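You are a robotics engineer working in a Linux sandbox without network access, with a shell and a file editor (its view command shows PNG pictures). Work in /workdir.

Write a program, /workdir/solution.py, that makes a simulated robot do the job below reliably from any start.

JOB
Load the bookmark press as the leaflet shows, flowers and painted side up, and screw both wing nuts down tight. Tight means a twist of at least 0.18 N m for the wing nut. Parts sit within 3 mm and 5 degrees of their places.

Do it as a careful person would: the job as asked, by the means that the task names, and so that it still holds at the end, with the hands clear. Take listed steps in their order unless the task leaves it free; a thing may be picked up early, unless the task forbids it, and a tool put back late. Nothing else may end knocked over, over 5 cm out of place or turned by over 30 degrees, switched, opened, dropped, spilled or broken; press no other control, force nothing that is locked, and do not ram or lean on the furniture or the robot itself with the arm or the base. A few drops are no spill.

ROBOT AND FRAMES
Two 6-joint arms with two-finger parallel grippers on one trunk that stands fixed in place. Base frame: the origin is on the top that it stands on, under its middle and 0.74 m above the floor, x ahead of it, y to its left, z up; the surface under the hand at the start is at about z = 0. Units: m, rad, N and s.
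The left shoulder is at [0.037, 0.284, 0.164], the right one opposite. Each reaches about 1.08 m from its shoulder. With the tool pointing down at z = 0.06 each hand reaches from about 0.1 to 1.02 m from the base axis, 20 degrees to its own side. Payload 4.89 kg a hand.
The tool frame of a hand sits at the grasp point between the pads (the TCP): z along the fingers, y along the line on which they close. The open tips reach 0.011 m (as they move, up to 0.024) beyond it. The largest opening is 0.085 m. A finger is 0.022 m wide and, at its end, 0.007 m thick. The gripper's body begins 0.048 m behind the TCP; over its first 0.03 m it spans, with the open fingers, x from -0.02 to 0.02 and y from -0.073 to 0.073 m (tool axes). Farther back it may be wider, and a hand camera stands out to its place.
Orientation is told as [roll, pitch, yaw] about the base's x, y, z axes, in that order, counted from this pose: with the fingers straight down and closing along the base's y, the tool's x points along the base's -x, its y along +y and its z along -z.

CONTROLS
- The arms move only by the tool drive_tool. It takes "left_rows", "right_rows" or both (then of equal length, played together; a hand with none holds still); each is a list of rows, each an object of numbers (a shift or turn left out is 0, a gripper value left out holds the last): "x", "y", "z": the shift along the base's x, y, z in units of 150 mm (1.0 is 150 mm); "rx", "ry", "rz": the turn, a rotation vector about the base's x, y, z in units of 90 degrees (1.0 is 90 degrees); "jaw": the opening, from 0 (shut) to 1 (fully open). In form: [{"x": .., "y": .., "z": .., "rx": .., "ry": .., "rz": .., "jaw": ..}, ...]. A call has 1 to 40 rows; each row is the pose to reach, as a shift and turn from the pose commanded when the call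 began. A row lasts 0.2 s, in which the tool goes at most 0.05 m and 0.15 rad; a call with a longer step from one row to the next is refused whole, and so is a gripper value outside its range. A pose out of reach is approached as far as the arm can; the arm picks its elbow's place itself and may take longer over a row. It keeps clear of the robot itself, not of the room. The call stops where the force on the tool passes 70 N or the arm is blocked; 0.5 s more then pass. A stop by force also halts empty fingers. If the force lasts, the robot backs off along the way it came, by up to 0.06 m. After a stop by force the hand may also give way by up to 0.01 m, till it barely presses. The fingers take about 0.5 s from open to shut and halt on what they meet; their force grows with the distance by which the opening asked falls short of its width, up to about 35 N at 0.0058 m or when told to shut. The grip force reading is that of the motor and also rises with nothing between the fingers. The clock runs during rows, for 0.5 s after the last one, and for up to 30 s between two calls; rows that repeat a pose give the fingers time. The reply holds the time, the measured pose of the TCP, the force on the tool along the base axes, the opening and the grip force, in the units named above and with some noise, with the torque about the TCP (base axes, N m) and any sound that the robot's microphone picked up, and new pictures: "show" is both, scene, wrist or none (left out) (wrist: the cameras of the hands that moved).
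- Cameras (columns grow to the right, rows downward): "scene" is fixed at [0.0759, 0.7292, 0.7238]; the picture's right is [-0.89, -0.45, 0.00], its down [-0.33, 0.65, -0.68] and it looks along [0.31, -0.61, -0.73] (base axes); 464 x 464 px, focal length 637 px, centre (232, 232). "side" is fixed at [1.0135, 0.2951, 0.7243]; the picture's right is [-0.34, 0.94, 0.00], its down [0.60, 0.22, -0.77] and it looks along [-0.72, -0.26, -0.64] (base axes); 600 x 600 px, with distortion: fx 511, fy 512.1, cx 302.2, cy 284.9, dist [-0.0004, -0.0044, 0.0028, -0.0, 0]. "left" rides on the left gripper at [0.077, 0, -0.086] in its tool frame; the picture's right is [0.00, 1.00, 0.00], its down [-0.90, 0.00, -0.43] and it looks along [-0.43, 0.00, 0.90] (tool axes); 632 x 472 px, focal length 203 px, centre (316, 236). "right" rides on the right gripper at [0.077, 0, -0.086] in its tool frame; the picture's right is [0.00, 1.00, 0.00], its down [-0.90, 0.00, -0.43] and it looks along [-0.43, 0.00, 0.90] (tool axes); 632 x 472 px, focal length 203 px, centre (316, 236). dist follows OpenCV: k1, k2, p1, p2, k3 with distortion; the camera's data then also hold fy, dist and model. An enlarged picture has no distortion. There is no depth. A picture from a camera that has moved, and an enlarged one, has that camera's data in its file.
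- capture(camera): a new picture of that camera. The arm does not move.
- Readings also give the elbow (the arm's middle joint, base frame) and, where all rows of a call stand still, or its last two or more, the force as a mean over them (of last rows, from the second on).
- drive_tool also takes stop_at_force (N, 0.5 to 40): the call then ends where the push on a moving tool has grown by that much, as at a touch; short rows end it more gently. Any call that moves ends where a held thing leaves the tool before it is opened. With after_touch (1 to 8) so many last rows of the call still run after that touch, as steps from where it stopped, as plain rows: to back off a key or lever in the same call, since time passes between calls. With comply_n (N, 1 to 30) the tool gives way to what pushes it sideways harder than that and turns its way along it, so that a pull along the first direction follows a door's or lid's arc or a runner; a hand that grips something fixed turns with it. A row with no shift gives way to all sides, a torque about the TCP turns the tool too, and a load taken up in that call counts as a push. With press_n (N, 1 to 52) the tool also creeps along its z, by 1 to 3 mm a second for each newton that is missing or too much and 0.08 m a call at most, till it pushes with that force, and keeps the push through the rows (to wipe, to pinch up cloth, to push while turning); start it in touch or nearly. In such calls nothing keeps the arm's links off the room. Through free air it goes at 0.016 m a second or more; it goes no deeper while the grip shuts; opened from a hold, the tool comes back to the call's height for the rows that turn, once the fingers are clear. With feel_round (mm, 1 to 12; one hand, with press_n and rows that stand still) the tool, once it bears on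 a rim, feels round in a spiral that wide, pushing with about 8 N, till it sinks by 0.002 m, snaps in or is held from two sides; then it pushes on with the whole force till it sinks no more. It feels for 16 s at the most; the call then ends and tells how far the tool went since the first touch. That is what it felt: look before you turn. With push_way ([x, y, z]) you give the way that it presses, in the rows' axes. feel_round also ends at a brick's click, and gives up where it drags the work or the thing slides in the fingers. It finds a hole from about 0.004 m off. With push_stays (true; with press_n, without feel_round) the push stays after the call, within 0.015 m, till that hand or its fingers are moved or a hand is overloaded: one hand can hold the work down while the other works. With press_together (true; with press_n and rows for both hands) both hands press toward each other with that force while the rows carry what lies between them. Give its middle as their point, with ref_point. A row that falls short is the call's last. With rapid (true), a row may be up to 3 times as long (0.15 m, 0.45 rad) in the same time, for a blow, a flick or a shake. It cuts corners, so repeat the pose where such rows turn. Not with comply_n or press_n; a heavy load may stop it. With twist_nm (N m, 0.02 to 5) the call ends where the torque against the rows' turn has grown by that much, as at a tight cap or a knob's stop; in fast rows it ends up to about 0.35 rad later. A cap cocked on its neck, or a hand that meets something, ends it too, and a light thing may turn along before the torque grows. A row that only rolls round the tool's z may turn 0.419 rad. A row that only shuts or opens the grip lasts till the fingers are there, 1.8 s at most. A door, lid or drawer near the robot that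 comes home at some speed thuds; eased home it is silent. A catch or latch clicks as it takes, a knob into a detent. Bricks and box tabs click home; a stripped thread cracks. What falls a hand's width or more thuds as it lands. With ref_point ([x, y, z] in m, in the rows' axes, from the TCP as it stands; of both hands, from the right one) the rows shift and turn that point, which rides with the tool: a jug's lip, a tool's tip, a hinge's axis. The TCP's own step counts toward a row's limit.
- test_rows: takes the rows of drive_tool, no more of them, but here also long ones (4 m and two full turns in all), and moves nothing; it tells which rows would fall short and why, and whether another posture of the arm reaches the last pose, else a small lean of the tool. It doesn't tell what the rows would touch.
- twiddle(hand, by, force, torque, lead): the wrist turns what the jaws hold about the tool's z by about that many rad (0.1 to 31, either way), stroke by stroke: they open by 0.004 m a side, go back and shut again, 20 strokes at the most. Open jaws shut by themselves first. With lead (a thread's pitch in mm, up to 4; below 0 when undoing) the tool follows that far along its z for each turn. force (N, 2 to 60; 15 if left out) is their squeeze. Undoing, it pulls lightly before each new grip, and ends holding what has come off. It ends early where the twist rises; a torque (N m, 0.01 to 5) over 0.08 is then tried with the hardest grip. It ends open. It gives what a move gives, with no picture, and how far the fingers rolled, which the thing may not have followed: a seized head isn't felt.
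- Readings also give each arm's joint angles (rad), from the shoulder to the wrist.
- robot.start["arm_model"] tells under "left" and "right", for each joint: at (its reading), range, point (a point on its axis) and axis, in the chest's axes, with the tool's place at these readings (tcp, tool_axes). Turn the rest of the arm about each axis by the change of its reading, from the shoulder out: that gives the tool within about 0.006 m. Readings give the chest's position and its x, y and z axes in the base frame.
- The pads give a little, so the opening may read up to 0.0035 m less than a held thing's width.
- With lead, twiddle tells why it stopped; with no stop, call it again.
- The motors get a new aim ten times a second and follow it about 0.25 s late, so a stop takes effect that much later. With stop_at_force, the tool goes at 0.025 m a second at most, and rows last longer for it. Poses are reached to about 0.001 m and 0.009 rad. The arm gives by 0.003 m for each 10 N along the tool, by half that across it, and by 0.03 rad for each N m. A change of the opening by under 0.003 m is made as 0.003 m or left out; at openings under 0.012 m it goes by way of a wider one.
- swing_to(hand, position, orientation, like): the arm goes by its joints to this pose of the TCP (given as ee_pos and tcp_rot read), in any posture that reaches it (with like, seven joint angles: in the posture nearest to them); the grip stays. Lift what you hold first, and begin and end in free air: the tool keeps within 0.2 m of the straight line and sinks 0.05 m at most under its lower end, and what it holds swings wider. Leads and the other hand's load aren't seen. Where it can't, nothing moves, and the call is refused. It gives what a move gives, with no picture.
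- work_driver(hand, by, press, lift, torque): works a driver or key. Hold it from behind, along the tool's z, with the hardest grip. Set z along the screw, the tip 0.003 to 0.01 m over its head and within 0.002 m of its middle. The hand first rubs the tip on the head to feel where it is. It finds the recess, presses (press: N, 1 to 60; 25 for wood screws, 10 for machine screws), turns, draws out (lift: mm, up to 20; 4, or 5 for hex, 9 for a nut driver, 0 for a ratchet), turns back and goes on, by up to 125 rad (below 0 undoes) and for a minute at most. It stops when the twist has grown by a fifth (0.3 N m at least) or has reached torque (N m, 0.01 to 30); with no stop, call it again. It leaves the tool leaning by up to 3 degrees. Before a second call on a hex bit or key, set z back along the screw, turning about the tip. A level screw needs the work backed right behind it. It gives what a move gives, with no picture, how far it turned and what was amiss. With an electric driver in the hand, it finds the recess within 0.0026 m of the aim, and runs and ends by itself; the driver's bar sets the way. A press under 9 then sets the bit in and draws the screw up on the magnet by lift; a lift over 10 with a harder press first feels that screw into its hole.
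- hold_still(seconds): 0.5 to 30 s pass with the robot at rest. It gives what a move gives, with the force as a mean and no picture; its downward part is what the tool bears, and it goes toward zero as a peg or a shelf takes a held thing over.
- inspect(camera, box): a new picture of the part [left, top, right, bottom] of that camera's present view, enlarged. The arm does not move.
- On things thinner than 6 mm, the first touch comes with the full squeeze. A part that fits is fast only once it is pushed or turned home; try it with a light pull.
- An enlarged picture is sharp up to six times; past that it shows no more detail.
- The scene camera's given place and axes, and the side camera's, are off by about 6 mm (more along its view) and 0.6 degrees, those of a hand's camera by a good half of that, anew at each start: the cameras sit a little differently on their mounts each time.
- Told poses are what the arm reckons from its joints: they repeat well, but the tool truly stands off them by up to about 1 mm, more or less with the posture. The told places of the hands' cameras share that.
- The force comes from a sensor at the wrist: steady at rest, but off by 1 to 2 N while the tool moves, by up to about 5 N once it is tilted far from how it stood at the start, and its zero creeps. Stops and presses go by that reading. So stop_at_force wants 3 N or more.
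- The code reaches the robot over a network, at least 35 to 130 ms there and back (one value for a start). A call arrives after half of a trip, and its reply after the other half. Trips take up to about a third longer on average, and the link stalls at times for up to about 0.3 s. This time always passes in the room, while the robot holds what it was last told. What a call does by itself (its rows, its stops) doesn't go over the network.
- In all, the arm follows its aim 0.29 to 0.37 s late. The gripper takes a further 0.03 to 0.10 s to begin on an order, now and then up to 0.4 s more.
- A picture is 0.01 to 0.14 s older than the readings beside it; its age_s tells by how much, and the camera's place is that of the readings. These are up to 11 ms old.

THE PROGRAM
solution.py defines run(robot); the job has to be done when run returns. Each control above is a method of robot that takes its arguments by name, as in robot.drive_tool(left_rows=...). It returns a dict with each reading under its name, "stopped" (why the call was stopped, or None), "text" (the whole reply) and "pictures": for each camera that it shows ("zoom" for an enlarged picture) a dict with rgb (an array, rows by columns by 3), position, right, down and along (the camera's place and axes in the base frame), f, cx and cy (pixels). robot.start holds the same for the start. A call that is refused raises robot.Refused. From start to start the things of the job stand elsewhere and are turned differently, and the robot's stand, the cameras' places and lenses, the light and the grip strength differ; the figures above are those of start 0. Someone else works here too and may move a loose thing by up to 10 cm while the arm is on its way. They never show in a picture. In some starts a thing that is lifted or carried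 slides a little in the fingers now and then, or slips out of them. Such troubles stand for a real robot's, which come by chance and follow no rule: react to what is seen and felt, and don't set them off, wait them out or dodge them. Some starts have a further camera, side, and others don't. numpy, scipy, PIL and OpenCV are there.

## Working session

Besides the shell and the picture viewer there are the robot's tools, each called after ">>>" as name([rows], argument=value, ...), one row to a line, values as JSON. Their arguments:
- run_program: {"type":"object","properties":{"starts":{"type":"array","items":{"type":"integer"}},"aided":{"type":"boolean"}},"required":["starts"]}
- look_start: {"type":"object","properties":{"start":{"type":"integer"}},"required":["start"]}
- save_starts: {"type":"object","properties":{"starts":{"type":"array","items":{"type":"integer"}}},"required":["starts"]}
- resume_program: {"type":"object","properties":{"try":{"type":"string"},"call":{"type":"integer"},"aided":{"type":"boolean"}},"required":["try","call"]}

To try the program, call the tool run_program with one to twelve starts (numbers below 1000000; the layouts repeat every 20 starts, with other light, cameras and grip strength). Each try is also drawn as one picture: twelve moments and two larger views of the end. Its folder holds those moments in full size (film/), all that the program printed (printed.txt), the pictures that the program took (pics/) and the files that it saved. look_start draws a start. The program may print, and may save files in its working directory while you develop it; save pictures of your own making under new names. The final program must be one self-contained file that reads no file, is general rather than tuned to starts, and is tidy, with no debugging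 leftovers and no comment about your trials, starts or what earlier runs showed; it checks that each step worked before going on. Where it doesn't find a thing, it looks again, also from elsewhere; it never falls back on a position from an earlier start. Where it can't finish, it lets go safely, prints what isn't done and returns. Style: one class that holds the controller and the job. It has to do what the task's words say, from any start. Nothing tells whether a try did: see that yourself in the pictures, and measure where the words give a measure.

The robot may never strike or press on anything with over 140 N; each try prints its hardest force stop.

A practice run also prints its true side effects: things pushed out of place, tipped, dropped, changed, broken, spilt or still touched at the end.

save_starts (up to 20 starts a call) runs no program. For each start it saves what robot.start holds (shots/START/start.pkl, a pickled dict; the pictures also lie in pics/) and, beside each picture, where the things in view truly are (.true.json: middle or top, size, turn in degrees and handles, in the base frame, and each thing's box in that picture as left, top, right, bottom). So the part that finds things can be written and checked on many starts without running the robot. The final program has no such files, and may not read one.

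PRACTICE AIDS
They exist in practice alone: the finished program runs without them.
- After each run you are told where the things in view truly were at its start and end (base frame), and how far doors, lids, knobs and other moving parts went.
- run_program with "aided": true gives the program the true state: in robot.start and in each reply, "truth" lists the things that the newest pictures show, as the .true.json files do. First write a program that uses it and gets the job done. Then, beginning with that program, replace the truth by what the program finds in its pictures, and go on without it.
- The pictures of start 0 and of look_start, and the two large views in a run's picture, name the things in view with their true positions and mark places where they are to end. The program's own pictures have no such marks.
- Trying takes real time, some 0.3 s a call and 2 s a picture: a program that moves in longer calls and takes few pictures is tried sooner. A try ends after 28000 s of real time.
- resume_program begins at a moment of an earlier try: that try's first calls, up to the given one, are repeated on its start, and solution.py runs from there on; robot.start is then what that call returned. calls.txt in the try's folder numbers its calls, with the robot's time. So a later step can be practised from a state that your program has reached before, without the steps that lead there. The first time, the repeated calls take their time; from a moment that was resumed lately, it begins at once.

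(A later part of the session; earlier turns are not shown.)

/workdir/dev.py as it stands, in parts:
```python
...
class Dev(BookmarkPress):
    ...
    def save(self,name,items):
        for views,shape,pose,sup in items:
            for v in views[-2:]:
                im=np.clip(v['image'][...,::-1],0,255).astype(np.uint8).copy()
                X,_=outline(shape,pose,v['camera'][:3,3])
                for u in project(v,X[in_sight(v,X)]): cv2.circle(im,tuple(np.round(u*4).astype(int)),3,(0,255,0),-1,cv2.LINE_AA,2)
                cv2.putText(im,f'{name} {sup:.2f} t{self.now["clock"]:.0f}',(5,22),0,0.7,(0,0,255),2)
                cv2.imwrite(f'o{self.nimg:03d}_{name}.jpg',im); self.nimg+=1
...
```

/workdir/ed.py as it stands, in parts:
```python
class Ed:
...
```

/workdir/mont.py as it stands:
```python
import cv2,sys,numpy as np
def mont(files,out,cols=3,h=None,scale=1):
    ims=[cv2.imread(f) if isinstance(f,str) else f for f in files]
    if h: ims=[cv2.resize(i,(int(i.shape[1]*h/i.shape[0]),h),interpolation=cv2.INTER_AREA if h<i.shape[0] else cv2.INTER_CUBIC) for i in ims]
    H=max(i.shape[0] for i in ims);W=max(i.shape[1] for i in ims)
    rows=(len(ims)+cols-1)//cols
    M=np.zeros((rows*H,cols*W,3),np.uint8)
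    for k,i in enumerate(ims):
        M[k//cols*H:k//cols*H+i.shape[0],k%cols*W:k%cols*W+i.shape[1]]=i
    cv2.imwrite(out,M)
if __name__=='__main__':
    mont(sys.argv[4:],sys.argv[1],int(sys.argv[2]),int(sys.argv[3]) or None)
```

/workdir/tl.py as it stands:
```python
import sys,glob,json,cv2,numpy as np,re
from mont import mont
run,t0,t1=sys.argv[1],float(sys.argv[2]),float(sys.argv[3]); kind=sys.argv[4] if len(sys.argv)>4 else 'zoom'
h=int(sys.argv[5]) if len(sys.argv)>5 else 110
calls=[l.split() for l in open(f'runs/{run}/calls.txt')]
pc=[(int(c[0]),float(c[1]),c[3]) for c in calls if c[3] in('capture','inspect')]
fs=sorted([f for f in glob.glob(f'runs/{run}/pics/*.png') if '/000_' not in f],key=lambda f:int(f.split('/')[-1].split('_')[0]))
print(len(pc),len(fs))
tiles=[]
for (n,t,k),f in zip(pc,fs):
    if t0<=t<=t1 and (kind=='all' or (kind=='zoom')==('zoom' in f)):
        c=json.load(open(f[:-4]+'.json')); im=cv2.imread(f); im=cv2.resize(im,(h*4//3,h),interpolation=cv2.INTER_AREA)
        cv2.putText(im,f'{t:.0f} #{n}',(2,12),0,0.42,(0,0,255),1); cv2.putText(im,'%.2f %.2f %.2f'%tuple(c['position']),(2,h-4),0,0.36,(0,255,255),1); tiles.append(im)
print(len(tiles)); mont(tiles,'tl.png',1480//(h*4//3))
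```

View /workdir/a.png

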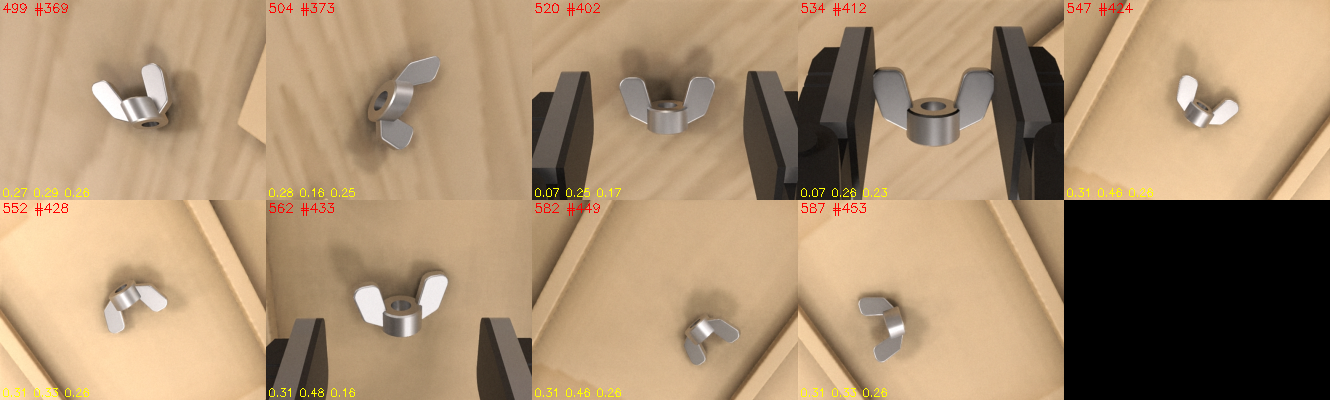

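View /workdir/tl.png

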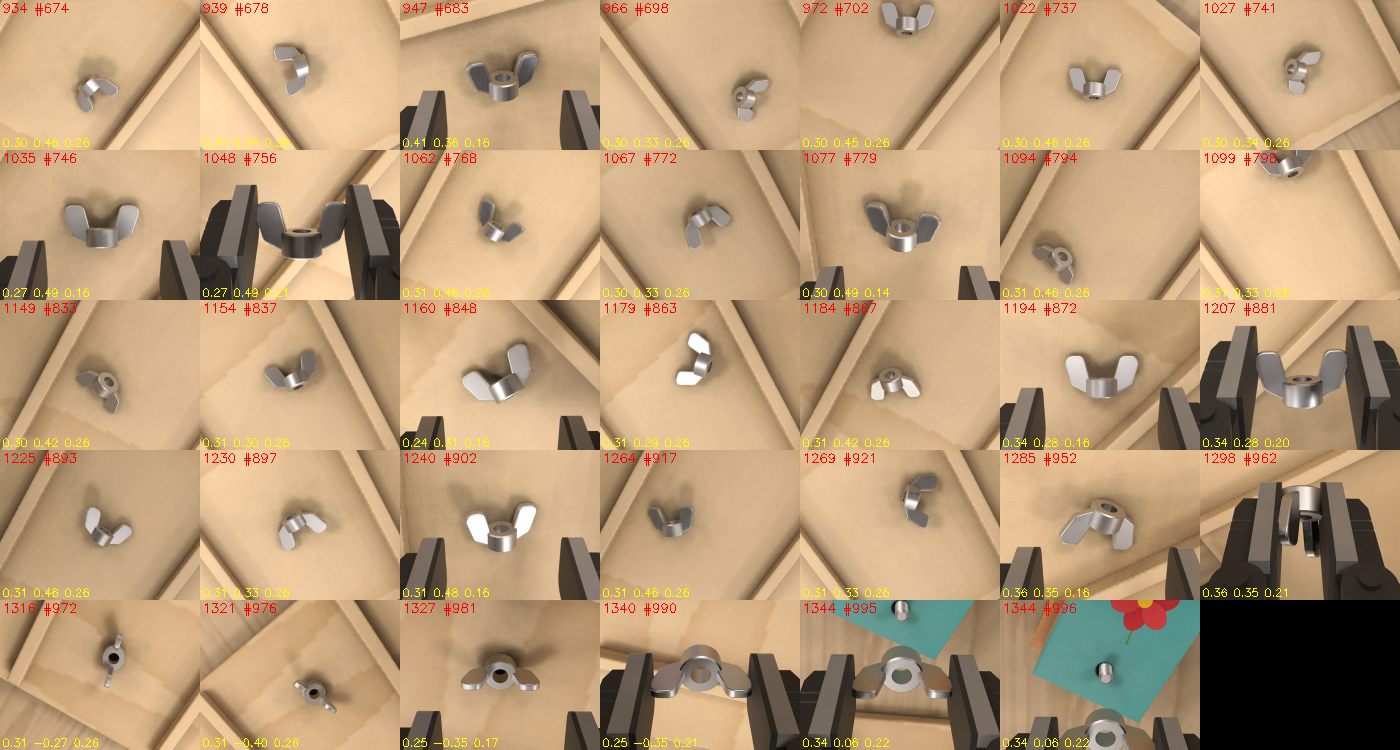

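```bash
cd /workdir && cat dev.py; cat ed.py
```

```text
# ======== development wrapper (not part of the final program)
import pickle, time, traceback, os, sys
_fit=fit
LOG=open('log.txt','w'); TESTS=open('tests.txt','w')
def log(*a):
    print(*a,file=LOG); LOG.flush()
def brief(x):
    if isinstance(x,np.ndarray):
        if x.shape==(4,4):
            if x[2,2]<-0.1 or True:
                return f"[{x[0,3]*1000:.1f} {x[1,3]*1000:.1f} {x[2,3]*1000:.1f} h{heading(x)/DEG:.1f} t{tilt(x)/DEG:.1f}]"
        return np.array2string(x,precision=4,suppress_small=True,threshold=20).replace('\n','')
    if isinstance(x,dict): return '<view>' if 'image' in x else '<dict>'
    if isinstance(x,(list,tuple)): return '('+' '.join(brief(y) for y in x[:6])+')'
    if isinstance(x,(float,np.floating)): return f'{x:.4g}'
    if callable(x): return '<f>'
    return str(x)
class Dev(BookmarkPress):
    depth=0; ncall=0; nimg=0; npic=0; fits=[]
    def call(self,control,**k):
        r=super().call(control,**k)
        if control=='test_rows' and any('short' in x for x in r): print('TEST',self.now['clock'],r['text'][:300].replace('\n',' | '),file=TESTS,flush=True)
        if control!='test_rows':
            notes=[l for l in r['text'].split('\n') if l and not l.startswith(('left_','right_','chest','clock','stops so far')) and 'joints allow' not in l and 'hardest press' not in l] if 'left_ee_pos' in r else []
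            h='left' if 'left_rows' in k else 'right'
            if control=='drive_tool' and (r['stopped'] or notes or len(k)>1): log('  '*self.depth,'.',r['clock'],{a:b for a,b in k.items() if 'rows' not in a},(r['stopped'] or '').split(';')[0][:70].replace('the force on the tool changed','F').replace('stopped in ',''),r[h+'_ee_pos'],r[h+'_tcp_rot'][2],'F',r[h+'_ft_force'],'Mz',r[h+'_moment'][2],'w',r[h+'_grip_width'],[n[:100] for n in notes if not n.startswith('stopped')])
        if r.get('stopped') and not any(a in k for a in ('stop_at_force','twist_nm')) and 'left the tool' not in r['stopped']: TROUBLE.insert(0,'FORCE %.0f'%self.now['clock'])
        if 'leant' in r['text']: TROUBLE.insert(0,'LEANT %.0f'%self.now['clock'])
        for t in r.get('truth') or []:
            if any(w in t['name'] for w in ('nut','press b','card','blotter')) and r.get('pictures') and control=='capture':
                key=(t['name'],tuple(t['centre']),t['yaw'],t['tilt'])
                if key not in self.seen and t['centre'][2]<0.075: self.seen.add(key); log('  '*self.depth,'  TRUTH',*key)
        return r
    seen=set(); nsp=0
    def spot_sheet(self,views,kind,place):
        r,s=super().spot_sheet(views,kind,place); log('  '*self.depth,'spot',brief(r),round(float(s),2))
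        T=self.now.get('truth')
        if T and (r is None or tilt(r)>0.12 or r[2,3]<0.012) and self.nsp<12:
            vs=[dict(v,image=cv2.imencode('.png',np.clip(v['image']+.5,0,255).astype(np.uint8))[1]) for v in views]
            pickle.dump(dict(views=vs,kind=kind,place=place,truth=T,press=self.press,stack=list(self.stack),wood=self.wood,stand=self.stand,found=r),open(f'spot{self.nsp:02d}.pkl','wb')); self.nsp+=1
        return r,s
    def save(self,name,items):
        for views,shape,pose,sup in items:
            for v in views[-2:]:
                im=np.clip(v['image'][...,::-1],0,255).astype(np.uint8).copy()
                X,_=outline(shape,pose,v['camera'][:3,3])
                for u in project(v,X[in_sight(v,X)]): cv2.circle(im,tuple(np.round(u*4).astype(int)),3,(0,255,0),-1,cv2.LINE_AA,2)
                cv2.putText(im,f'{name} {sup:.2f} t{self.now["clock"]:.0f}',(5,22),0,0.7,(0,0,255),2)
                cv2.imwrite(f'o{self.nimg:03d}_{name}.jpg',im); self.nimg+=1
def fit(views,shape,guess,freedom,reach=0.003):
    r=_fit(views,shape,guess,freedom,reach); Dev.fits.append((views,shape,r[0],r[1])); return r
def traced(name,pic):
    f=getattr(BookmarkPress,name)
    def g(self,*a,**k):
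        quiet=name in('find_slabs','best_nut','see_bolt','see_press','bolt_in_hole','see_held_sheet','see_held_nut','steel_spots','stroke_start','seated')
        if not quiet: log('  '*self.depth,self.now['clock'],name,*map(brief,a))
        self.depth+=1; n=len(Dev.fits)
        try: r=f(self,*a,**k)
        except RuntimeError as e:
            self.depth-=1
            if not getattr(e,'told',0):
                e.told=1; log('  '*self.depth,'!!!',self.now['clock'],name,e); TROUBLE.append(f"{self.now['clock']:.0f} {name}: {e}")
                F=Dev.fits[n:]
                if F and pic: self.save('X'+name,[max(F,key=lambda x:x[3])])
            raise
        self.depth-=1
        F=Dev.fits[n:]
        sup=sorted((round(float(x[3]),2) for x in F),reverse=True)[:4]
        mute=name=='find_slabs' and (self.leaflet is None or not r or self.depth>2 or a[1]=='press') or (name=='seated' and not r and not F)
        if (r is not None or quiet) and not mute: log('  '*self.depth,'->',name,a[1] if name=='find_slabs' else '',brief(r),sup if pic or name=='see_press' else '',brief(self.press) if name=='see_press' else '')
        if F and pic and not mute and (r is not None and len(r) if name=='find_slabs' else True): self.save(name,[F[-1] if name=='see_held_sheet' else max(F,key=lambda x:x[3])])
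        if self.depth<=1: del Dev.fits[:]
        return r
    setattr(Dev,name,g)
TROUBLE=[]
for n in 'take_stock lay find_sheet take_sheet take_by_faces hand_over slip_on draw_clear put_back seated fasten find_nut examine take_nut set_down start_thread see_nut_on_bolt screw_down tighten see_press steel_spots stroke_start'.split(): traced(n,False)
def _np(self,nut):
    r=BookmarkPress.nut_pinches(self,nut); log('  '*self.depth,'pinches',len(r),[(round(c),round(tilt(inv(t)@nut)/DEG)) for c,t in r[:4]],'roll',round(np.arcsin(nut[2,0])/DEG)); return r
Dev.nut_pinches=_np
def _sb(self,views,place):
    n=len(Dev.fits); BookmarkPress.see_board(self,views,place)
    if Dev.fits[n:]: log('  '*self.depth,'see_board',[round(float(x[3]),2) for x in Dev.fits[n:]],[brief(b@level(-0.033,0,0)) for b in self.boards.values()])
    del Dev.fits[n:]
Dev.see_board=_sb
def _th(self,hand,*a):
    t=self.now['clock']
    try: return BookmarkPress.take_hold(self,hand,*a)
    finally: log('  '*self.depth,'HOLD',self.now[hand+'_grip_width'],self.now[hand+'_grasp_force'],round(self.now['clock']-t,1))
Dev.take_hold=_th
for n in 'find_slabs best_nut see_bolt see_held_sheet see_held_nut'.split(): traced(n,True)
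def _ts(self,views,kind,sheet):
    r=BookmarkPress.top_side(self,views,kind,sheet)
    if sys._getframe(1).f_code.co_name in('spot_sheet','seated'):
        face=apply(min((sheet,turned_over(kind,sheet)),key=tilt),grid(np.linspace(-0.055,0.055,23),(-0.008,0.008))); border=apply(min((sheet,turned_over(kind,sheet)),key=tilt),grid(np.linspace(-0.088,0.088,23),(-0.022,0.022)))
        log('  '*self.depth,'TINT',sys._getframe(1).f_code.co_name,kind,[(len(t),round(float(norm(np.median(b,0)-TINT[kind])),3),round(float(np.percentile(norm(t-TINT[kind],axis=1),70)),3),round(float(np.mean(norm(t-TINT[kind],axis=1)>0.3)),2)) for t,b in ((self.tints(v,face),self.tints(v,border)) for v in views) if len(t)>5 and len(b)>5])
    return r
Dev.top_side=_ts
def flip(d):
    for hand in SIDE: d.rise(hand,0.34)
    d.persist(3,d.take_stock)
    def one(kind):
        d.last_place=d.places[kind][0][:3,3]
        keep=d.places[kind].pop(); d.free_rails=[keep]
        try:
            sheet=d.find_sheet(kind); hand,held=d.take_sheet(kind,sheet); d.hand_over(hand,kind,held)
            d.let_go(OTHER[hand]); d.let_go(hand)
        finally: d.places[kind].append(keep)
    for kind in ('pansy blotter','daisy blotter','painted board'):
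        with contextlib.suppress(RuntimeError): d.persist(1,one,kind)
    d.free_rails=[]
    for kind in ORDER:
        d.last_place=None
        if d.places[kind]:
            d.free_rails.insert(0,d.places[kind].pop()); d.last_place=d.free_rails[0][:3,3]
        d.persist(12,d.lay,kind)
def falseneg(d):
    global THREAD_BITE
    turn=d.turn; state={'n':0}
    def t(hand,angle,pace,sink=0.0,**o):
        global THREAD_BITE
        r=turn(hand,angle,pace,sink,**o)
        if o.get('press_n')==3 and angle<0:
            state['n']+=1; THREAD_BITE=0.1 if state['n']%2 else 0.0024
        return r
    d.turn=t; d.run()
KEEP='mount wood leaflet stand middle press places boards'.split()
def stock(d):
    for hand in SIDE: d.rise(hand,0.34)
    d.persist(3,d.take_stock)
    pickle.dump({k:getattr(d,k) for k in KEEP},open('stock.pkl','wb'))
def dropper(d,want,span,plan):
    rng=np.random.default_rng(int(abs(d.now['left_ee_pos'][0]*1e4+d.robot.start['pictures']['left']['rgb'].sum()))%100000)
    st={'left':0,'at':None}
    follow,hold=d.follow,d.take_hold
    def th(hand,part,widths,rests):
        st['at']=int(rng.integers(*span)) if st['left']>0 and want(widths) else None
        return hold(hand,part,widths,rests)
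    def fo(hand,path,**o):
        if st['at'] is not None and hand in d.load and not o and len(path)<38:
            if st['at']<len(path):
                k=st['at']; st['at']=None; st['left']-=1
                rows=d.rows(d.pose(hand),path[:k+2]); rows[k]['jaw']=min(1,(d.opening(hand)+0.006)/0.085)
                d.call('drive_tool',**{hand+'_rows':rows}); d.grip(hand,d.opening(hand)+0.003); log('DROP',d.now['clock'],brief(path[k])); raise RuntimeError('DROP')
            st['at']-=len(path)
        return follow(hand,path,**o)
    d.follow,d.take_hold=fo,th
    plan(st,rng)
def sheetdrops(d):
    def plan(st,rng):
        for hand in SIDE: d.rise(hand,0.34)
        d.persist(3,d.take_stock); out=[]
        try:
            for kind in ORDER:
                d.last_place=None; st['left']=1; n=len(TROUBLE)
                if d.places[kind]:
                    d.free_rails.insert(0,d.places[kind].pop()); d.last_place=d.free_rails[0][:3,3]
                d.persist(12,d.lay,kind); out.append(len(TROUBLE)-n)
        except RuntimeError as e: out.append('FAILED '+str(e))
        for hand in SIDE: d.let_go(hand)
        print(out); del TROUBLE[:]
    dropper(d,lambda w:w[0]>0.04,(2,30),plan)
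def nutdrops(d):
    def plan(st,rng):
        for hand in SIDE: d.rise(hand,0.34)
        d.persist(3,d.take_stock); out=[]
        def notight(end): d.see_nut_on_bolt(end); d.tight.add(end)
        d.tighten=notight
        try:
            for kind in ORDER:
                d.last_place=None
                if d.places[kind]:
                    d.free_rails.insert(0,d.places[kind].pop()); d.last_place=d.free_rails[0][:3,3]
                d.persist(12,d.lay,kind)
            d.last_place=None
            while len(d.tight)<2:
                st['left']=2; n=len(TROUBLE)
                d.persist(12,d.fasten); out.append((len(TROUBLE)-n,2-st['left']))
        except RuntimeError as e: out.append('FAILED '+str(e))
        for hand in SIDE: d.let_go(hand)
        print(out); del TROUBLE[:]
    dropper(d,lambda w:w[1]<0.04 and w[0]>0.008,(1,24),plan)
def _sp(self,views):
    n=len(Dev.fits); BookmarkPress.see_press(self,views); F=Dev.fits[n:]
    if self.press is not None:
        near=[x[3] for x in F if len(x[0])==len(views) and norm(x[2][:2,3]-self.press[:2,3])<0.004]; far=[x[3] for x in F if len(x[0])==len(views) and norm(x[2][:2,3]-self.press[:2,3])>0.03]
        log('  '*self.depth,'PRESS',self.now['clock'],brief(self.press),round(float(max(near,default=0)),2),round(float(max(far,default=0)),2))
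    del Dev.fits[n:]
Dev.see_press=_sp
def beside(d):
    rng=np.random.default_rng(int(abs(d.now['left_ee_pos'][0]*1e4+d.robot.start['pictures']['left']['rgb'].sum()))%100000)
    for hand in SIDE: d.rise(hand,0.34)
    d.persist(3,d.take_stock); out=[]
    def notight(end): d.see_nut_on_bolt(end); d.tight.add(end)
    d.tighten=notight; take=d.take_nut; st={'left':0}
    def tn(nut):
        hand,held=take(nut)
        for _ in range(60*(st['left']>0)):
            s=rng.choice([-1,1]); tool=d.press@tool_at([rng.uniform(-0.08,0.08),0,0],rng.choice([-1,1])*np.pi/2)
            tool=frame(tool[:3,3],rot(d.press[:3,0]*(-s)*28*DEG)@tool[:3,:3])
            P=np.r_[apply(held,d.nut['edges'][:,0]),gripper_points(0.04)]
            tool=shifted(tool,UP*(0.003-apply(tool,P)[:,2].min())); sol=solids_at(d.shapes['press'],shifted(d.press,UP*d.stack_top()))
            while room(apply(tool,P),sol)<0.002: tool=shifted(tool,d.press[:3,1]*s*0.001)
            if room(apply(tool,P),d.stand+d.things())<0.0015: continue
            path=d.plan(hand,tool@frame(-0.04*UP),tool,opening=0.04)
            if path:
                st['left']-=1; d.go(hand,path); d.lower(hand,tool); d.last_place=apply(d.pose(hand),d.load.pop(hand)['held'][:3,3]); d.grip(hand,0.04); d.move(hand,tool@frame(-0.05*UP)); log('DROP',d.now['clock']); raise RuntimeError('DROP')
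        return hand,held
    d.take_nut=tn
    try:
        for kind in ORDER:
            d.last_place=None
            if d.places[kind]:
                d.free_rails.insert(0,d.places[kind].pop()); d.last_place=d.free_rails[0][:3,3]
            d.persist(12,d.lay,kind)
        d.last_place=None
        while len(d.tight)<2:
            st['left']=2; n=len(TROUBLE)
            d.persist(12,d.fasten); out.append((len(TROUBLE)-n,2-st['left']))
    except RuntimeError as e: out.append('FAILED '+str(e))
    for hand in SIDE: d.let_go(hand)
    print(out); del TROUBLE[:]
def shut(d):
    import re
    for hand in SIDE: d.rise(hand,0.34)
    d.choose('left'); h='left'; x=0.2
    steps=[{'jaw':float(o/0.085)} for o in np.arange(0.0298,0.037,0.0034)[::-1]]
    for name,rows,o,back in (('jump',steps[-1:]*3,{},0),('steps',steps+steps[-1:],{},0),('x3',[r for r in steps for _ in range(3)],{},0),('comply jump',steps[-1:]*3,dict(comply_n=2),0),('press jump',steps[-1:]*3,dict(press_n=2),0),('back.5 jump',steps[-1:]*3,{},0.0005),('back.9 jump',steps[-1:]*3,{},0.0009)):
        out=[]
        for k in range(3):
            d.grip(h,0.04); tool=tool_at([0.25+0.01*k,0.15,finger_reach(0.04)],0.4*k,10*DEG*k)
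            d.travel(h,shifted(tool,0.03*UP)) if not out and name=='jump' else d.move(h,shifted(tool,0.016*UP))
            t=d.lower(h,shifted(tool,-0.004*UP)); z0=d.pose(h)[2,3]; f0=d.now[h+'_ft_force'][2]
            if back: d.move(h,shifted(d.pose(h),back*UP))
            r=d.call('drive_tool',left_rows=rows,**o)
            out.append((t,f0,[l[-40:] for l in r['text'].split('\n') if 'hardest' in l],bool(r['stopped']),r[h+'_ft_force'][2],round((d.pose(h)[2,3]-z0)*1000,1)))
            d.move(h,shifted(d.pose(h),0.01*UP))
        log(name,out)
    log(r['text'])
    d.rise(h,0.2)
def shut2(d):
    h='left'
    def show(r): log(r['clock'],r['stopped'],r[h+'_ee_pos'],r[h+'_ft_force'],r[h+'_grip_width'],r[h+'_grasp_force'],[l for l in r['text'].split('\n') if 'hardest' in l or 'sound' in l])
    openings=np.arange(0.006,0.0405-0.003,0.0034)[::-1]
    if MODE==0: show(d.call('drive_tool',left_rows=[{'jaw':float(o/0.085)} for o in openings]))
    if MODE==1:
        for o in openings: show(d.call('drive_tool',left_rows=[{'jaw':float(o/0.085)}]))
    if MODE==2: show(d.call('drive_tool',left_rows=[{'jaw':float(o/0.085)} for o in openings],press_n=2))
    if MODE==3:
        P=d.pose(h)
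        for name,rows in (('jump',[0.0]),('late',[0.026,0.023,0.02]),('steps',openings),('x3',np.repeat(openings[:5],3)),('one',[0.0332,0.0332,0.0332,0.02])):
            out=''
            for k in range(12):
                r=d.call('drive_tool',left_rows=[{'jaw':float(o/0.085)} for o in rows]); out+='X' if r['stopped'] else '.'
                d.grip(h,0.0405); d.move(h,shifted(P,0.004*UP)); d.lower(h,shifted(P,-0.002*UP))
            print(name,out,r[h+'_grip_width'],end='; ')
        return
    print(open('log.txt').read()[:1500])
MODE=3
def shut3(d):
    h='left'; P=shifted(d.pose(h),[-0.06,0,0]); d.move(h,shifted(d.pose(h),0.03*UP)); d.move(h,shifted(P,0.03*UP))
    openings=np.arange(0.006,0.0405-0.003,0.0034)[::-1][:5]; jaw=[{'jaw':float(o/0.085)} for o in openings]
    rising=[dict(r,z=float((finger_reach(o)-finger_reach(0.04))/0.15)) for r,o in zip(jaw,openings)]
    for name,rows,o,back in (('plain',jaw,{},0),('back.5',jaw,{},0.0005),('back1',jaw,{},0.001),('press',jaw,dict(press_n=1),0),('comply',jaw,dict(comply_n=1),0),('rising',rising,{},0)):
        out=''; F=[]; Z=[]
        for k in range(16):
            d.grip(h,0.04); d.move(h,shifted(P,0.005*UP)); d.lower(h,shifted(P,-0.004*UP)); z=d.pose(h)[2,3]
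            if back: d.call('drive_tool',left_rows=[{'z':back/0.15}]*2)
            z1=d.pose(h)[2,3]
            r=d.call('drive_tool',left_rows=rows,**o); out+='X' if r['stopped'] else '.'; F.append(r[h+'_ft_force'][2]); Z.append((z1-z,d.pose(h)[2,3]-z))
        print(name,out,np.median(F).round(1),(np.median(Z,0)*1000).round(1),end='; ')
    del TROUBLE[:]
SCENARIO=nutdrops
ARM612={'left': {'at': [0.27786, 0.12741, 0.0, 1.62665, 1.75528, 1.56905, 0.27786], 'range': [[-2.96706, 2.96706], [-1.65806, 1.95477], [0.0, 0.0], [0.03491, 2.86234], [-1.15192, 4.76475], [-2.96706, 2.96706], [-3.05433, 3.05433]], 'point': [[0.06, 0.42, 0.0], [0.0221, 0.2873, 0.0], [0.0221, 0.2873, 0.0], [0.11, 0.3985, 0.4216], [0.4806, 0.2927, 0.3502], [0.4458, 0.1706, 0.3502], [0.542, 0.143, 0.2503]], 'axis': [[0.0, 0.0, -1.0], [0.2743, 0.9616, 0.0], [0.0, 0.0, 0.0], [0.2743, 0.9616, 0.0], [-0.2743, -0.9616, 0.0], [0.9616, -0.2743, 0.0013], [-0.0008, 0.002, 1.0]], 'slides': [False, False, False, False, False, False, False], 'tcp': [0.5422, 0.1427, 0.1083], 'tool_axes': [[-1.0, 0.0, -0.0008], [0.0001, 1.0, -0.002], [0.0008, -0.002, -1.0]]}, 'right': {'at': [-0.17104, 0.0644, 0.0, 1.59855, 1.66365, 1.57289, -0.17139], 'range': [[-2.96706, 2.96706], [-1.65806, 1.95477], [0.0, 0.0], [0.03491, 2.86234], [-1.15192, 4.76475], [-2.96706, 2.96706], [-3.05433, 3.05433]], 'point': [[0.06, -0.42, 0.0], [0.0835, -0.284, 0.0], [0.0835, -0.284, 0.0], [0.0882, -0.4178, 0.4242], [0.4728, -0.4842, 0.3881], [0.4944, -0.3591, 0.3881], [0.593, -0.3763, 0.2882]], 'axis': [[0.0, 0.0, 1.0], [0.1703, 0.9854, 0.0], [0.0, 0.0, 0.0], [0.1703, 0.9854, 0.0], [-0.1703, -0.9854, 0.0], [-0.9854, 0.1703, -0.0007], [0.0004, -0.0022, -1.0]], 'slides': [False, False, False, False, False, False, False], 'tcp': [0.5931, -0.3766, 0.1461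], 'tool_axes': [[-1.0, -0.0002, -0.0004], [-0.0002, 1.0, -0.0022], [0.0004, -0.0022, -1.0]]}}
def run(robot):
    if not (robot.start.get('pictures') or {}).get('right'):
        robot.start.setdefault('arm_model',ARM612)
        robot.start['pictures']={h:robot.capture(camera=h)['pictures'][h] for h in SIDE}
    d=Dev(robot); t=time.process_time()
    try: SCENARIO(d) if SCENARIO else d.run()
    except Exception: log(traceback.format_exc()); print(traceback.format_exc()[-600:])
    log('mount',{h:(m[:3,3]*1000).round(1).tolist() for h,m in d.mount.items()},'boards',[brief(b@level(-0.033,0,0)) for b in d.boards.values()],'leaflet',brief(d.leaflet),'cpu',time.process_time()-t)
    print('; '.join(t.replace('the held thing left the tool','SLIP').replace('stopped in ','')[:50] for t in TROUBLE)[:330])
class Ed:
    def __init__(s,f='core.py'): s.f=f; s.s=open(f).read()
    def rep(s,a,b,cnt=1):
        assert s.s.count(a)==cnt,(a,s.s.count(a))
        s.s=s.s.replace(a,b)
    def block(s,start,end,new):
        i=s.s.index(start); j=s.s.index(end,i+1)
        s.s=s.s[:i]+new+s.s[j:]
    def save(s):
        open(s.f,'w').write(s.s)
        open('solution.py','w').write(open('core.py').read()+open('dev.py').read())
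        compile(open('solution.py').read(),'solution.py','exec')
```

```bash
cd /workdir && cp core.py v/core_070.py && sed -i 's/^SCENARIO=nutdrops/SCENARIO=None/' dev.py && python3 -c "
from ed import Ed
Ed().save()" && for s in 804 805 808; do python3 tl.py 070_start$s 0 1700 zoom 66 && cp tl.png tl_$s.png; done; python3 -c "
import cv2,numpy as np
ims=[cv2.imread(f'/workdir/tl_{s}.png') for s in (804,805,808)]
cv2.imwrite('/workdir/a.png',np.vstack([np.vstack([i,np.full((8,i.shape[1],3),255,np.uint8)]) for i in ims]))"
```

```text
261 261
108
259 259
119
242 242
101
```

View /workdir/a.png

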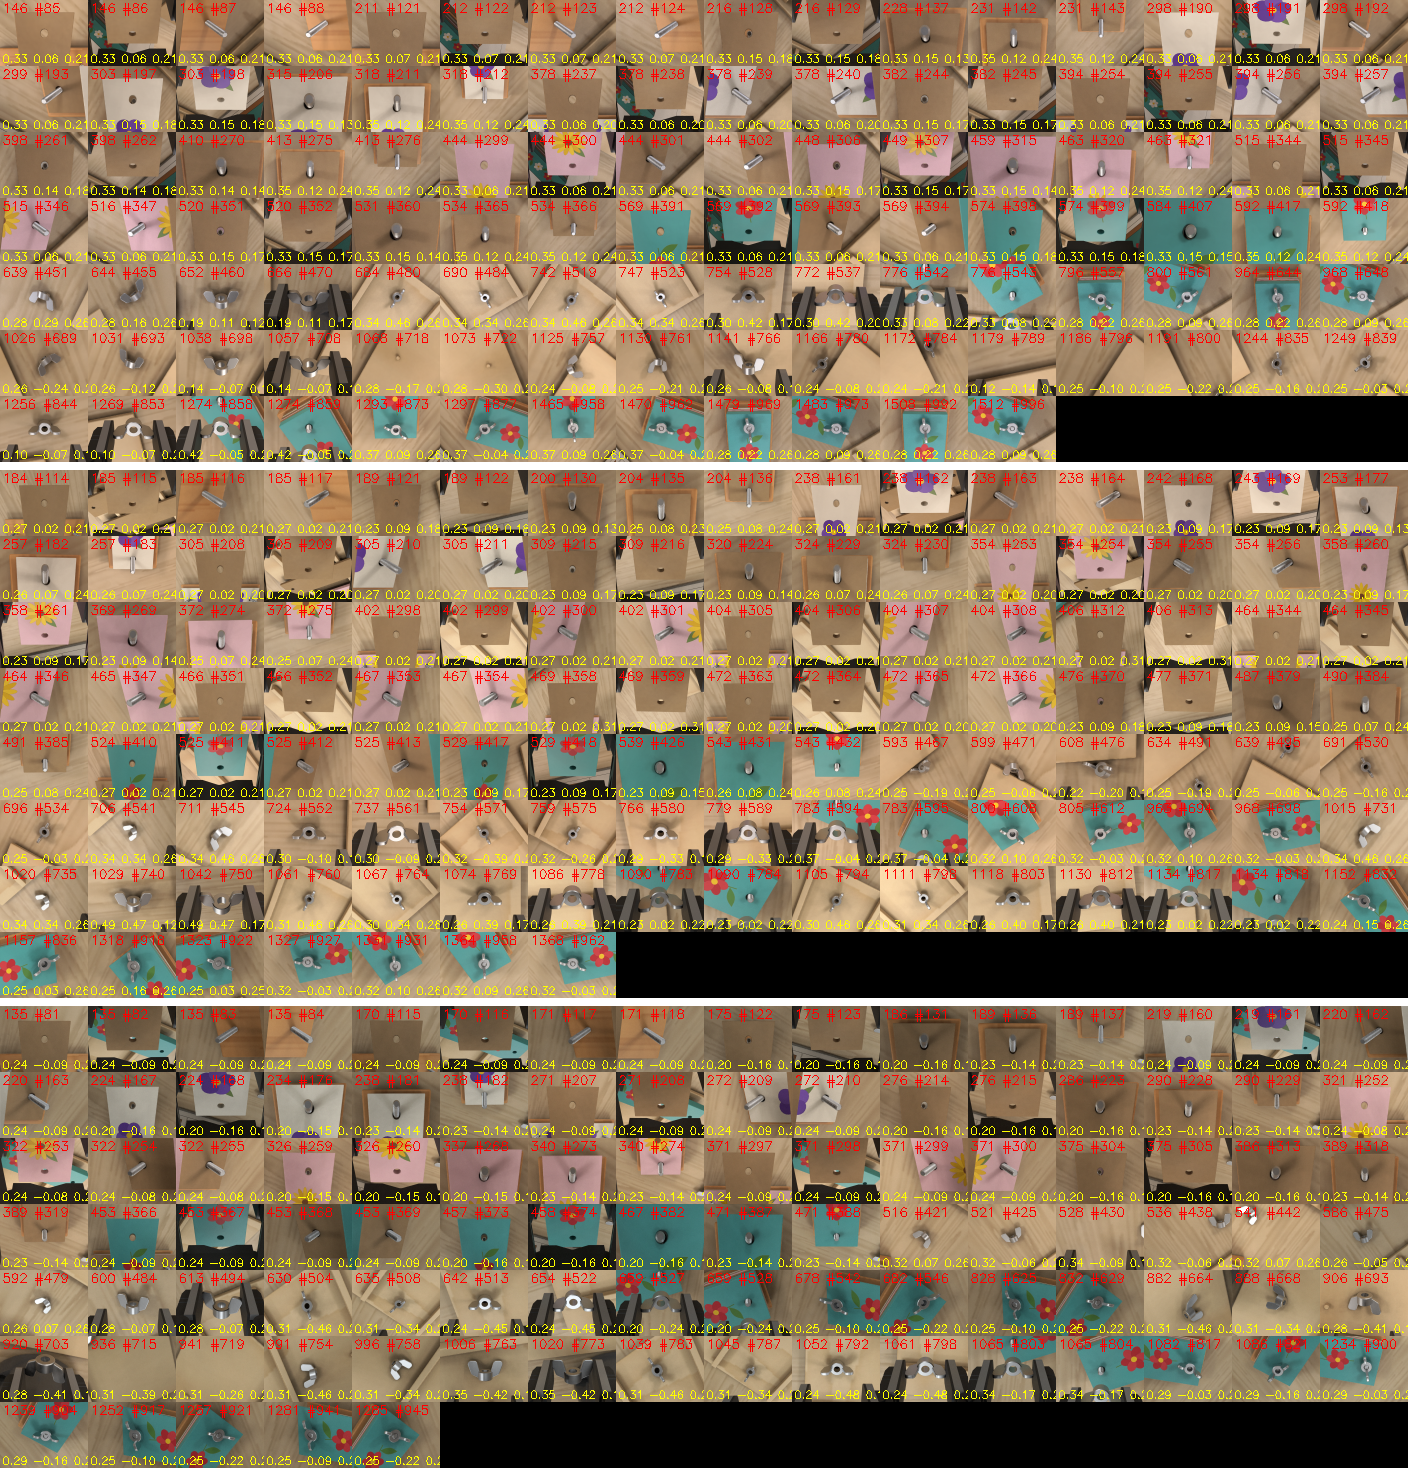

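>>> run_program(starts=[801,804,805,808], aided=true)

```text
start 801: the program ran to its end; ended at 1171 s after 844 calls; force stops 0; side effects: none; picture: runs/071_start801/film.png
truly, at the start (base frame, m): bookmark press base middle [0.302, 0.061, 0.031], turned -112.0 degrees; corrugated card middle [0.313, 0.275, 0.021], turned 0.0 degrees; pansy blotter middle [0.334, -0.338, 0.022], turned 4.0 degrees; corrugated card middle [0.329, -0.254, 0.021], turned 4.0 degrees; daisy blotter middle [0.314, 0.443, 0.022], turned 0.0 degrees; corrugated card middle [0.314, 0.359, 0.021], turned 0.0 degrees; painted press board middle [0.324, -0.17, 0.025], turned 4.0 degrees; wing nut middle [0.102, 0.225, 0.007], turned -131.0 degrees; wing nut middle [0.37, -0.081, 0.007], turned 98.0 degrees; bookmark press leaflet middle [0.563, 0.036, 0.133], turned -88.0 degrees; pencil sharpener crank middle [0.887, -0.21, 0.119], turned to -0.0 degrees (shut 0.0, open 360.0); brush washer plug middle [0.774, 0.2, 0.06], turned 90.0 degrees; card rest board middle [0.281, 0.359, 0.01], turned -90.0 degrees; brush washer cord middle [0.813, 0.195, 0.009]; paint tube middle [0.89, -0.07, 0.064], turned 80.0 degrees; bud vase middle [0.8, 0.0, 0.067], turned 0.0 degrees
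truly, at the end (base frame, m): bookmark press base middle [0.301, 0.061, 0.031], turned -113.0 degrees; corrugated card middle [0.301, 0.061, 0.04], turned 67.0 degrees; pansy blotter middle [0.301, 0.061, 0.026], turned 67.0 degrees; corrugated card middle [0.302, 0.061, 0.022], turned 67.0 degrees; daisy blotter middle [0.301, 0.061, 0.035], turned 67.0 degrees; corrugated card middle [0.302, 0.061, 0.031], turned 67.0 degrees; painted press board middle [0.301, 0.061, 0.048], turned 67.0 degrees; wing nut middle [0.332, 0.133, 0.063], turned 136.0 degrees; wing nut middle [0.271, -0.011, 0.063], turned -47.0 degrees
truly, parts that move: pencil sharpener crank turns from 0 (shut) to 360 (open) degrees: -0 at the start, -0 to -0 on the way, -0 at the end
The press is loaded and both wing nuts are tight.
564 set_down: the left hand does not hold its part

start 804: the program ran to its end; ended at 1535 s after 1008 calls; force stops 0; side effects: none; picture: runs/071_start804/film.png
truly, at the start (base frame, m): bookmark press base middle [0.368, 0.092, 0.031], turned -54.0 degrees; corrugated card middle [0.388, 0.251, 0.021], turned 0.0 degrees; pansy blotter middle [0.373, -0.318, 0.022], turned -3.0 degrees; corrugated card middle [0.378, -0.234, 0.021], turned -3.0 degrees; daisy blotter middle [0.388, 0.419, 0.022], turned 0.0 degrees; corrugated card middle [0.388, 0.335, 0.021], turned 0.0 degrees; painted press board middle [0.384, -0.15, 0.025], turned -3.0 degrees; wing nut middle [0.171, 0.224, 0.007], turned 10.0 degrees; wing nut middle [0.163, -0.176, 0.007], turned -170.0 degrees; bookmark press leaflet middle [0.607, 0.05, 0.133], turned -90.0 degrees; brush washer plug middle [0.824, 0.2, 0.06], turned 90.0 degrees; card rest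 board middle [0.355, 0.335, 0.01], turned -90.0 degrees; blotter rest board middle [0.346, -0.232, 0.01], turned -93.0 degrees; brush washer cord middle [0.863, 0.195, 0.009]; pencil sharpener crank middle [0.937, -0.21, 0.119], turned to -0.0 degrees (shut 0.0, open 360.0); brush washer bowl middle [0.96, 0.202, 0.083], turned 90.0 degrees
truly, at the end (base frame, m): bookmark press base middle [0.37, 0.093, 0.031], turned -54.0 degrees; corrugated card middle [0.37, 0.092, 0.031], turned -54.0 degrees; pansy blotter middle [0.37, 0.093, 0.026], turned -54.0 degrees; corrugated card middle [0.37, 0.093, 0.022], turned -54.0 degrees; daisy blotter middle [0.37, 0.093, 0.035], turned -54.0 degrees; corrugated card middle [0.37, 0.092, 0.04], turned -54.0 degrees; painted press board middle [0.37, 0.092, 0.048], turned -54.0 degrees; wing nut middle [0.324, 0.156, 0.063], turned -45.0 degrees; wing nut middle [0.415, 0.029, 0.063], turned -43.0 degrees; card rest board middle [0.355, 0.335, 0.01], turned -90.0 degrees
truly, parts that move: pencil sharpener crank turns from 0 (shut) to 360 (open) degrees: -0 at the start, -0 to -0 on the way, -0 at the end; pencil sharpener shavings tray slides from 0 (shut) to 55 (open) mm: 0 at the start, 0 to 0 on the way, 0 at the end
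The press is loaded and both wing nuts are tight.
150 slip_on: row 11 (right hand): SLIP; the comman; 360 slip_on: the card did not go onto the bolts; 401 slip_on: row 6 (right hand): SLIP; the command; 796 lay: the painted board does not lie on the sta; 852 lay: the painted board does not lie on the sta

start 805: the program ran to its end; ended at 1403 s after 963 calls; force stops 0; side effects: none; picture: runs/071_start805/film.png
truly, at the start (base frame, m): bookmark press base middle [0.29, 0.061, 0.031], turned 159.0 degrees; corrugated card middle [0.371, 0.235, 0.021], turned 9.0 degrees; pansy blotter middle [0.375, -0.327, 0.022], turned 4.0 degrees; corrugated card middle [0.369, -0.243, 0.021], turned 4.0 degrees; daisy blotter middle [0.344, 0.401, 0.022], turned 9.0 degrees; corrugated card middle [0.358, 0.318, 0.021], turned 9.0 degrees; painted press board middle [0.362, -0.159, 0.025], turned 4.0 degrees; wing nut middle [0.384, 0.487, 0.007], turned 83.0 degrees; wing nut middle [0.219, -0.128, 0.011], turned 8.0 degrees; bookmark press leaflet middle [0.616, 0.008, 0.133], turned -91.0 degrees; brush washer plug middle [0.824, 0.2, 0.06], turned 90.0 degrees; pencil sharpener crank middle [0.937, -0.21, 0.119], turned to -0.0 degrees (shut 0.0, open 360.0); card rest board middle [0.325, 0.313, 0.01], turned -81.0 degrees; bud vase middle [0.85, 0.0, 0.067], turned 0.0 degrees; blotter rest board middle [0.336, -0.246, 0.01], turned -86.0 degrees; clear case lid middle [0.555, 0.178, -0.148], turned 0.0 degrees
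truly, at the end (base frame, m): bookmark press base middle [0.289, 0.059, 0.031], turned 155.0 degrees; corrugated card middle [0.29, 0.059, 0.031], turned -25.0 degrees; pansy blotter middle [0.289, 0.059, 0.026], turned -25.0 degrees; corrugated card middle [0.288, 0.059, 0.022], turned -25.0 degrees; daisy blotter middle [0.289, 0.059, 0.035], turned -24.0 degrees; corrugated card middle [0.289, 0.059, 0.04], turned -24.0 degrees; painted press board middle [0.289, 0.059, 0.048], turned -24.0 degrees; wing nut middle [0.218, 0.091, 0.063], turned -44.0 degrees; wing nut middle [0.36, 0.026, 0.063], turned 135.0 degrees; card rest board middle [0.325, 0.313, 0.01], turned -81.0 degrees
truly, parts that move: pencil sharpener crank turns from 0 (shut) to 360 (open) degrees: -0 at the start, -0 to -0 on the way, -0 at the end
The press is loaded and both wing nuts are tight.
322 slip_on: row 10 (left hand): SLIP; the command; 584 see_held_nut: the wing nut is not seen in the ; 669 take_nut: the right hand does not hold its par; 700 take_nut: the right hand does not hold its par

start 808: the program ran to its end; ended at 1317 s after 921 calls; force stops 0; side effects: none; picture: runs/071_start808/film.png
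truly, at the start (base frame, m): bookmark press base middle [0.261, -0.128, 0.031], turned -155.0 degrees; corrugated card middle [0.332, 0.104, 0.021], turned 6.0 degrees; pansy blotter middle [0.317, -0.481, 0.022], turned -6.0 degrees; corrugated card middle [0.325, -0.397, 0.021], turned -6.0 degrees; daisy blotter middle [0.316, 0.271, 0.022], turned 6.0 degrees; corrugated card middle [0.324, 0.187, 0.021], turned 6.0 degrees; painted press board middle [0.333, -0.313, 0.025], turned -6.0 degrees; wing nut middle [0.361, 0.004, 0.007], turned -10.0 degrees; wing nut middle [0.196, -0.42, 0.016], turned -82.0 degrees; bookmark press leaflet middle [0.568, -0.1, 0.133], turned -91.0 degrees; card rest board middle [0.291, 0.184, 0.01], turned -84.0 degrees; blotter rest board middle [0.292, -0.394, 0.01], turned -96.0 degrees
truly, at the end (base frame, m): bookmark press base middle [0.262, -0.127, 0.031], turned -158.0 degrees; corrugated card middle [0.261, -0.127, 0.031], turned 22.0 degrees; pansy blotter middle [0.261, -0.126, 0.026], turned 22.0 degrees; corrugated card middle [0.261, -0.126, 0.022], turned 22.0 degrees; daisy blotter middle [0.261, -0.127, 0.035], turned 22.0 degrees; corrugated card middle [0.261, -0.128, 0.04], turned 22.0 degrees; painted press board middle [0.261, -0.127, 0.048], turned 22.0 degrees; wing nut middle [0.189, -0.156, 0.063], turned -55.0 degrees; wing nut middle [0.334, -0.098, 0.063], turned 132.0 degrees
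The press is loaded and both wing nuts are tight.
197 slip_on: the right hand does not hold its part; 367 slip_on: row 10 (left hand): SLIP; the command; 634 take_nut: the left hand does not hold its part
```

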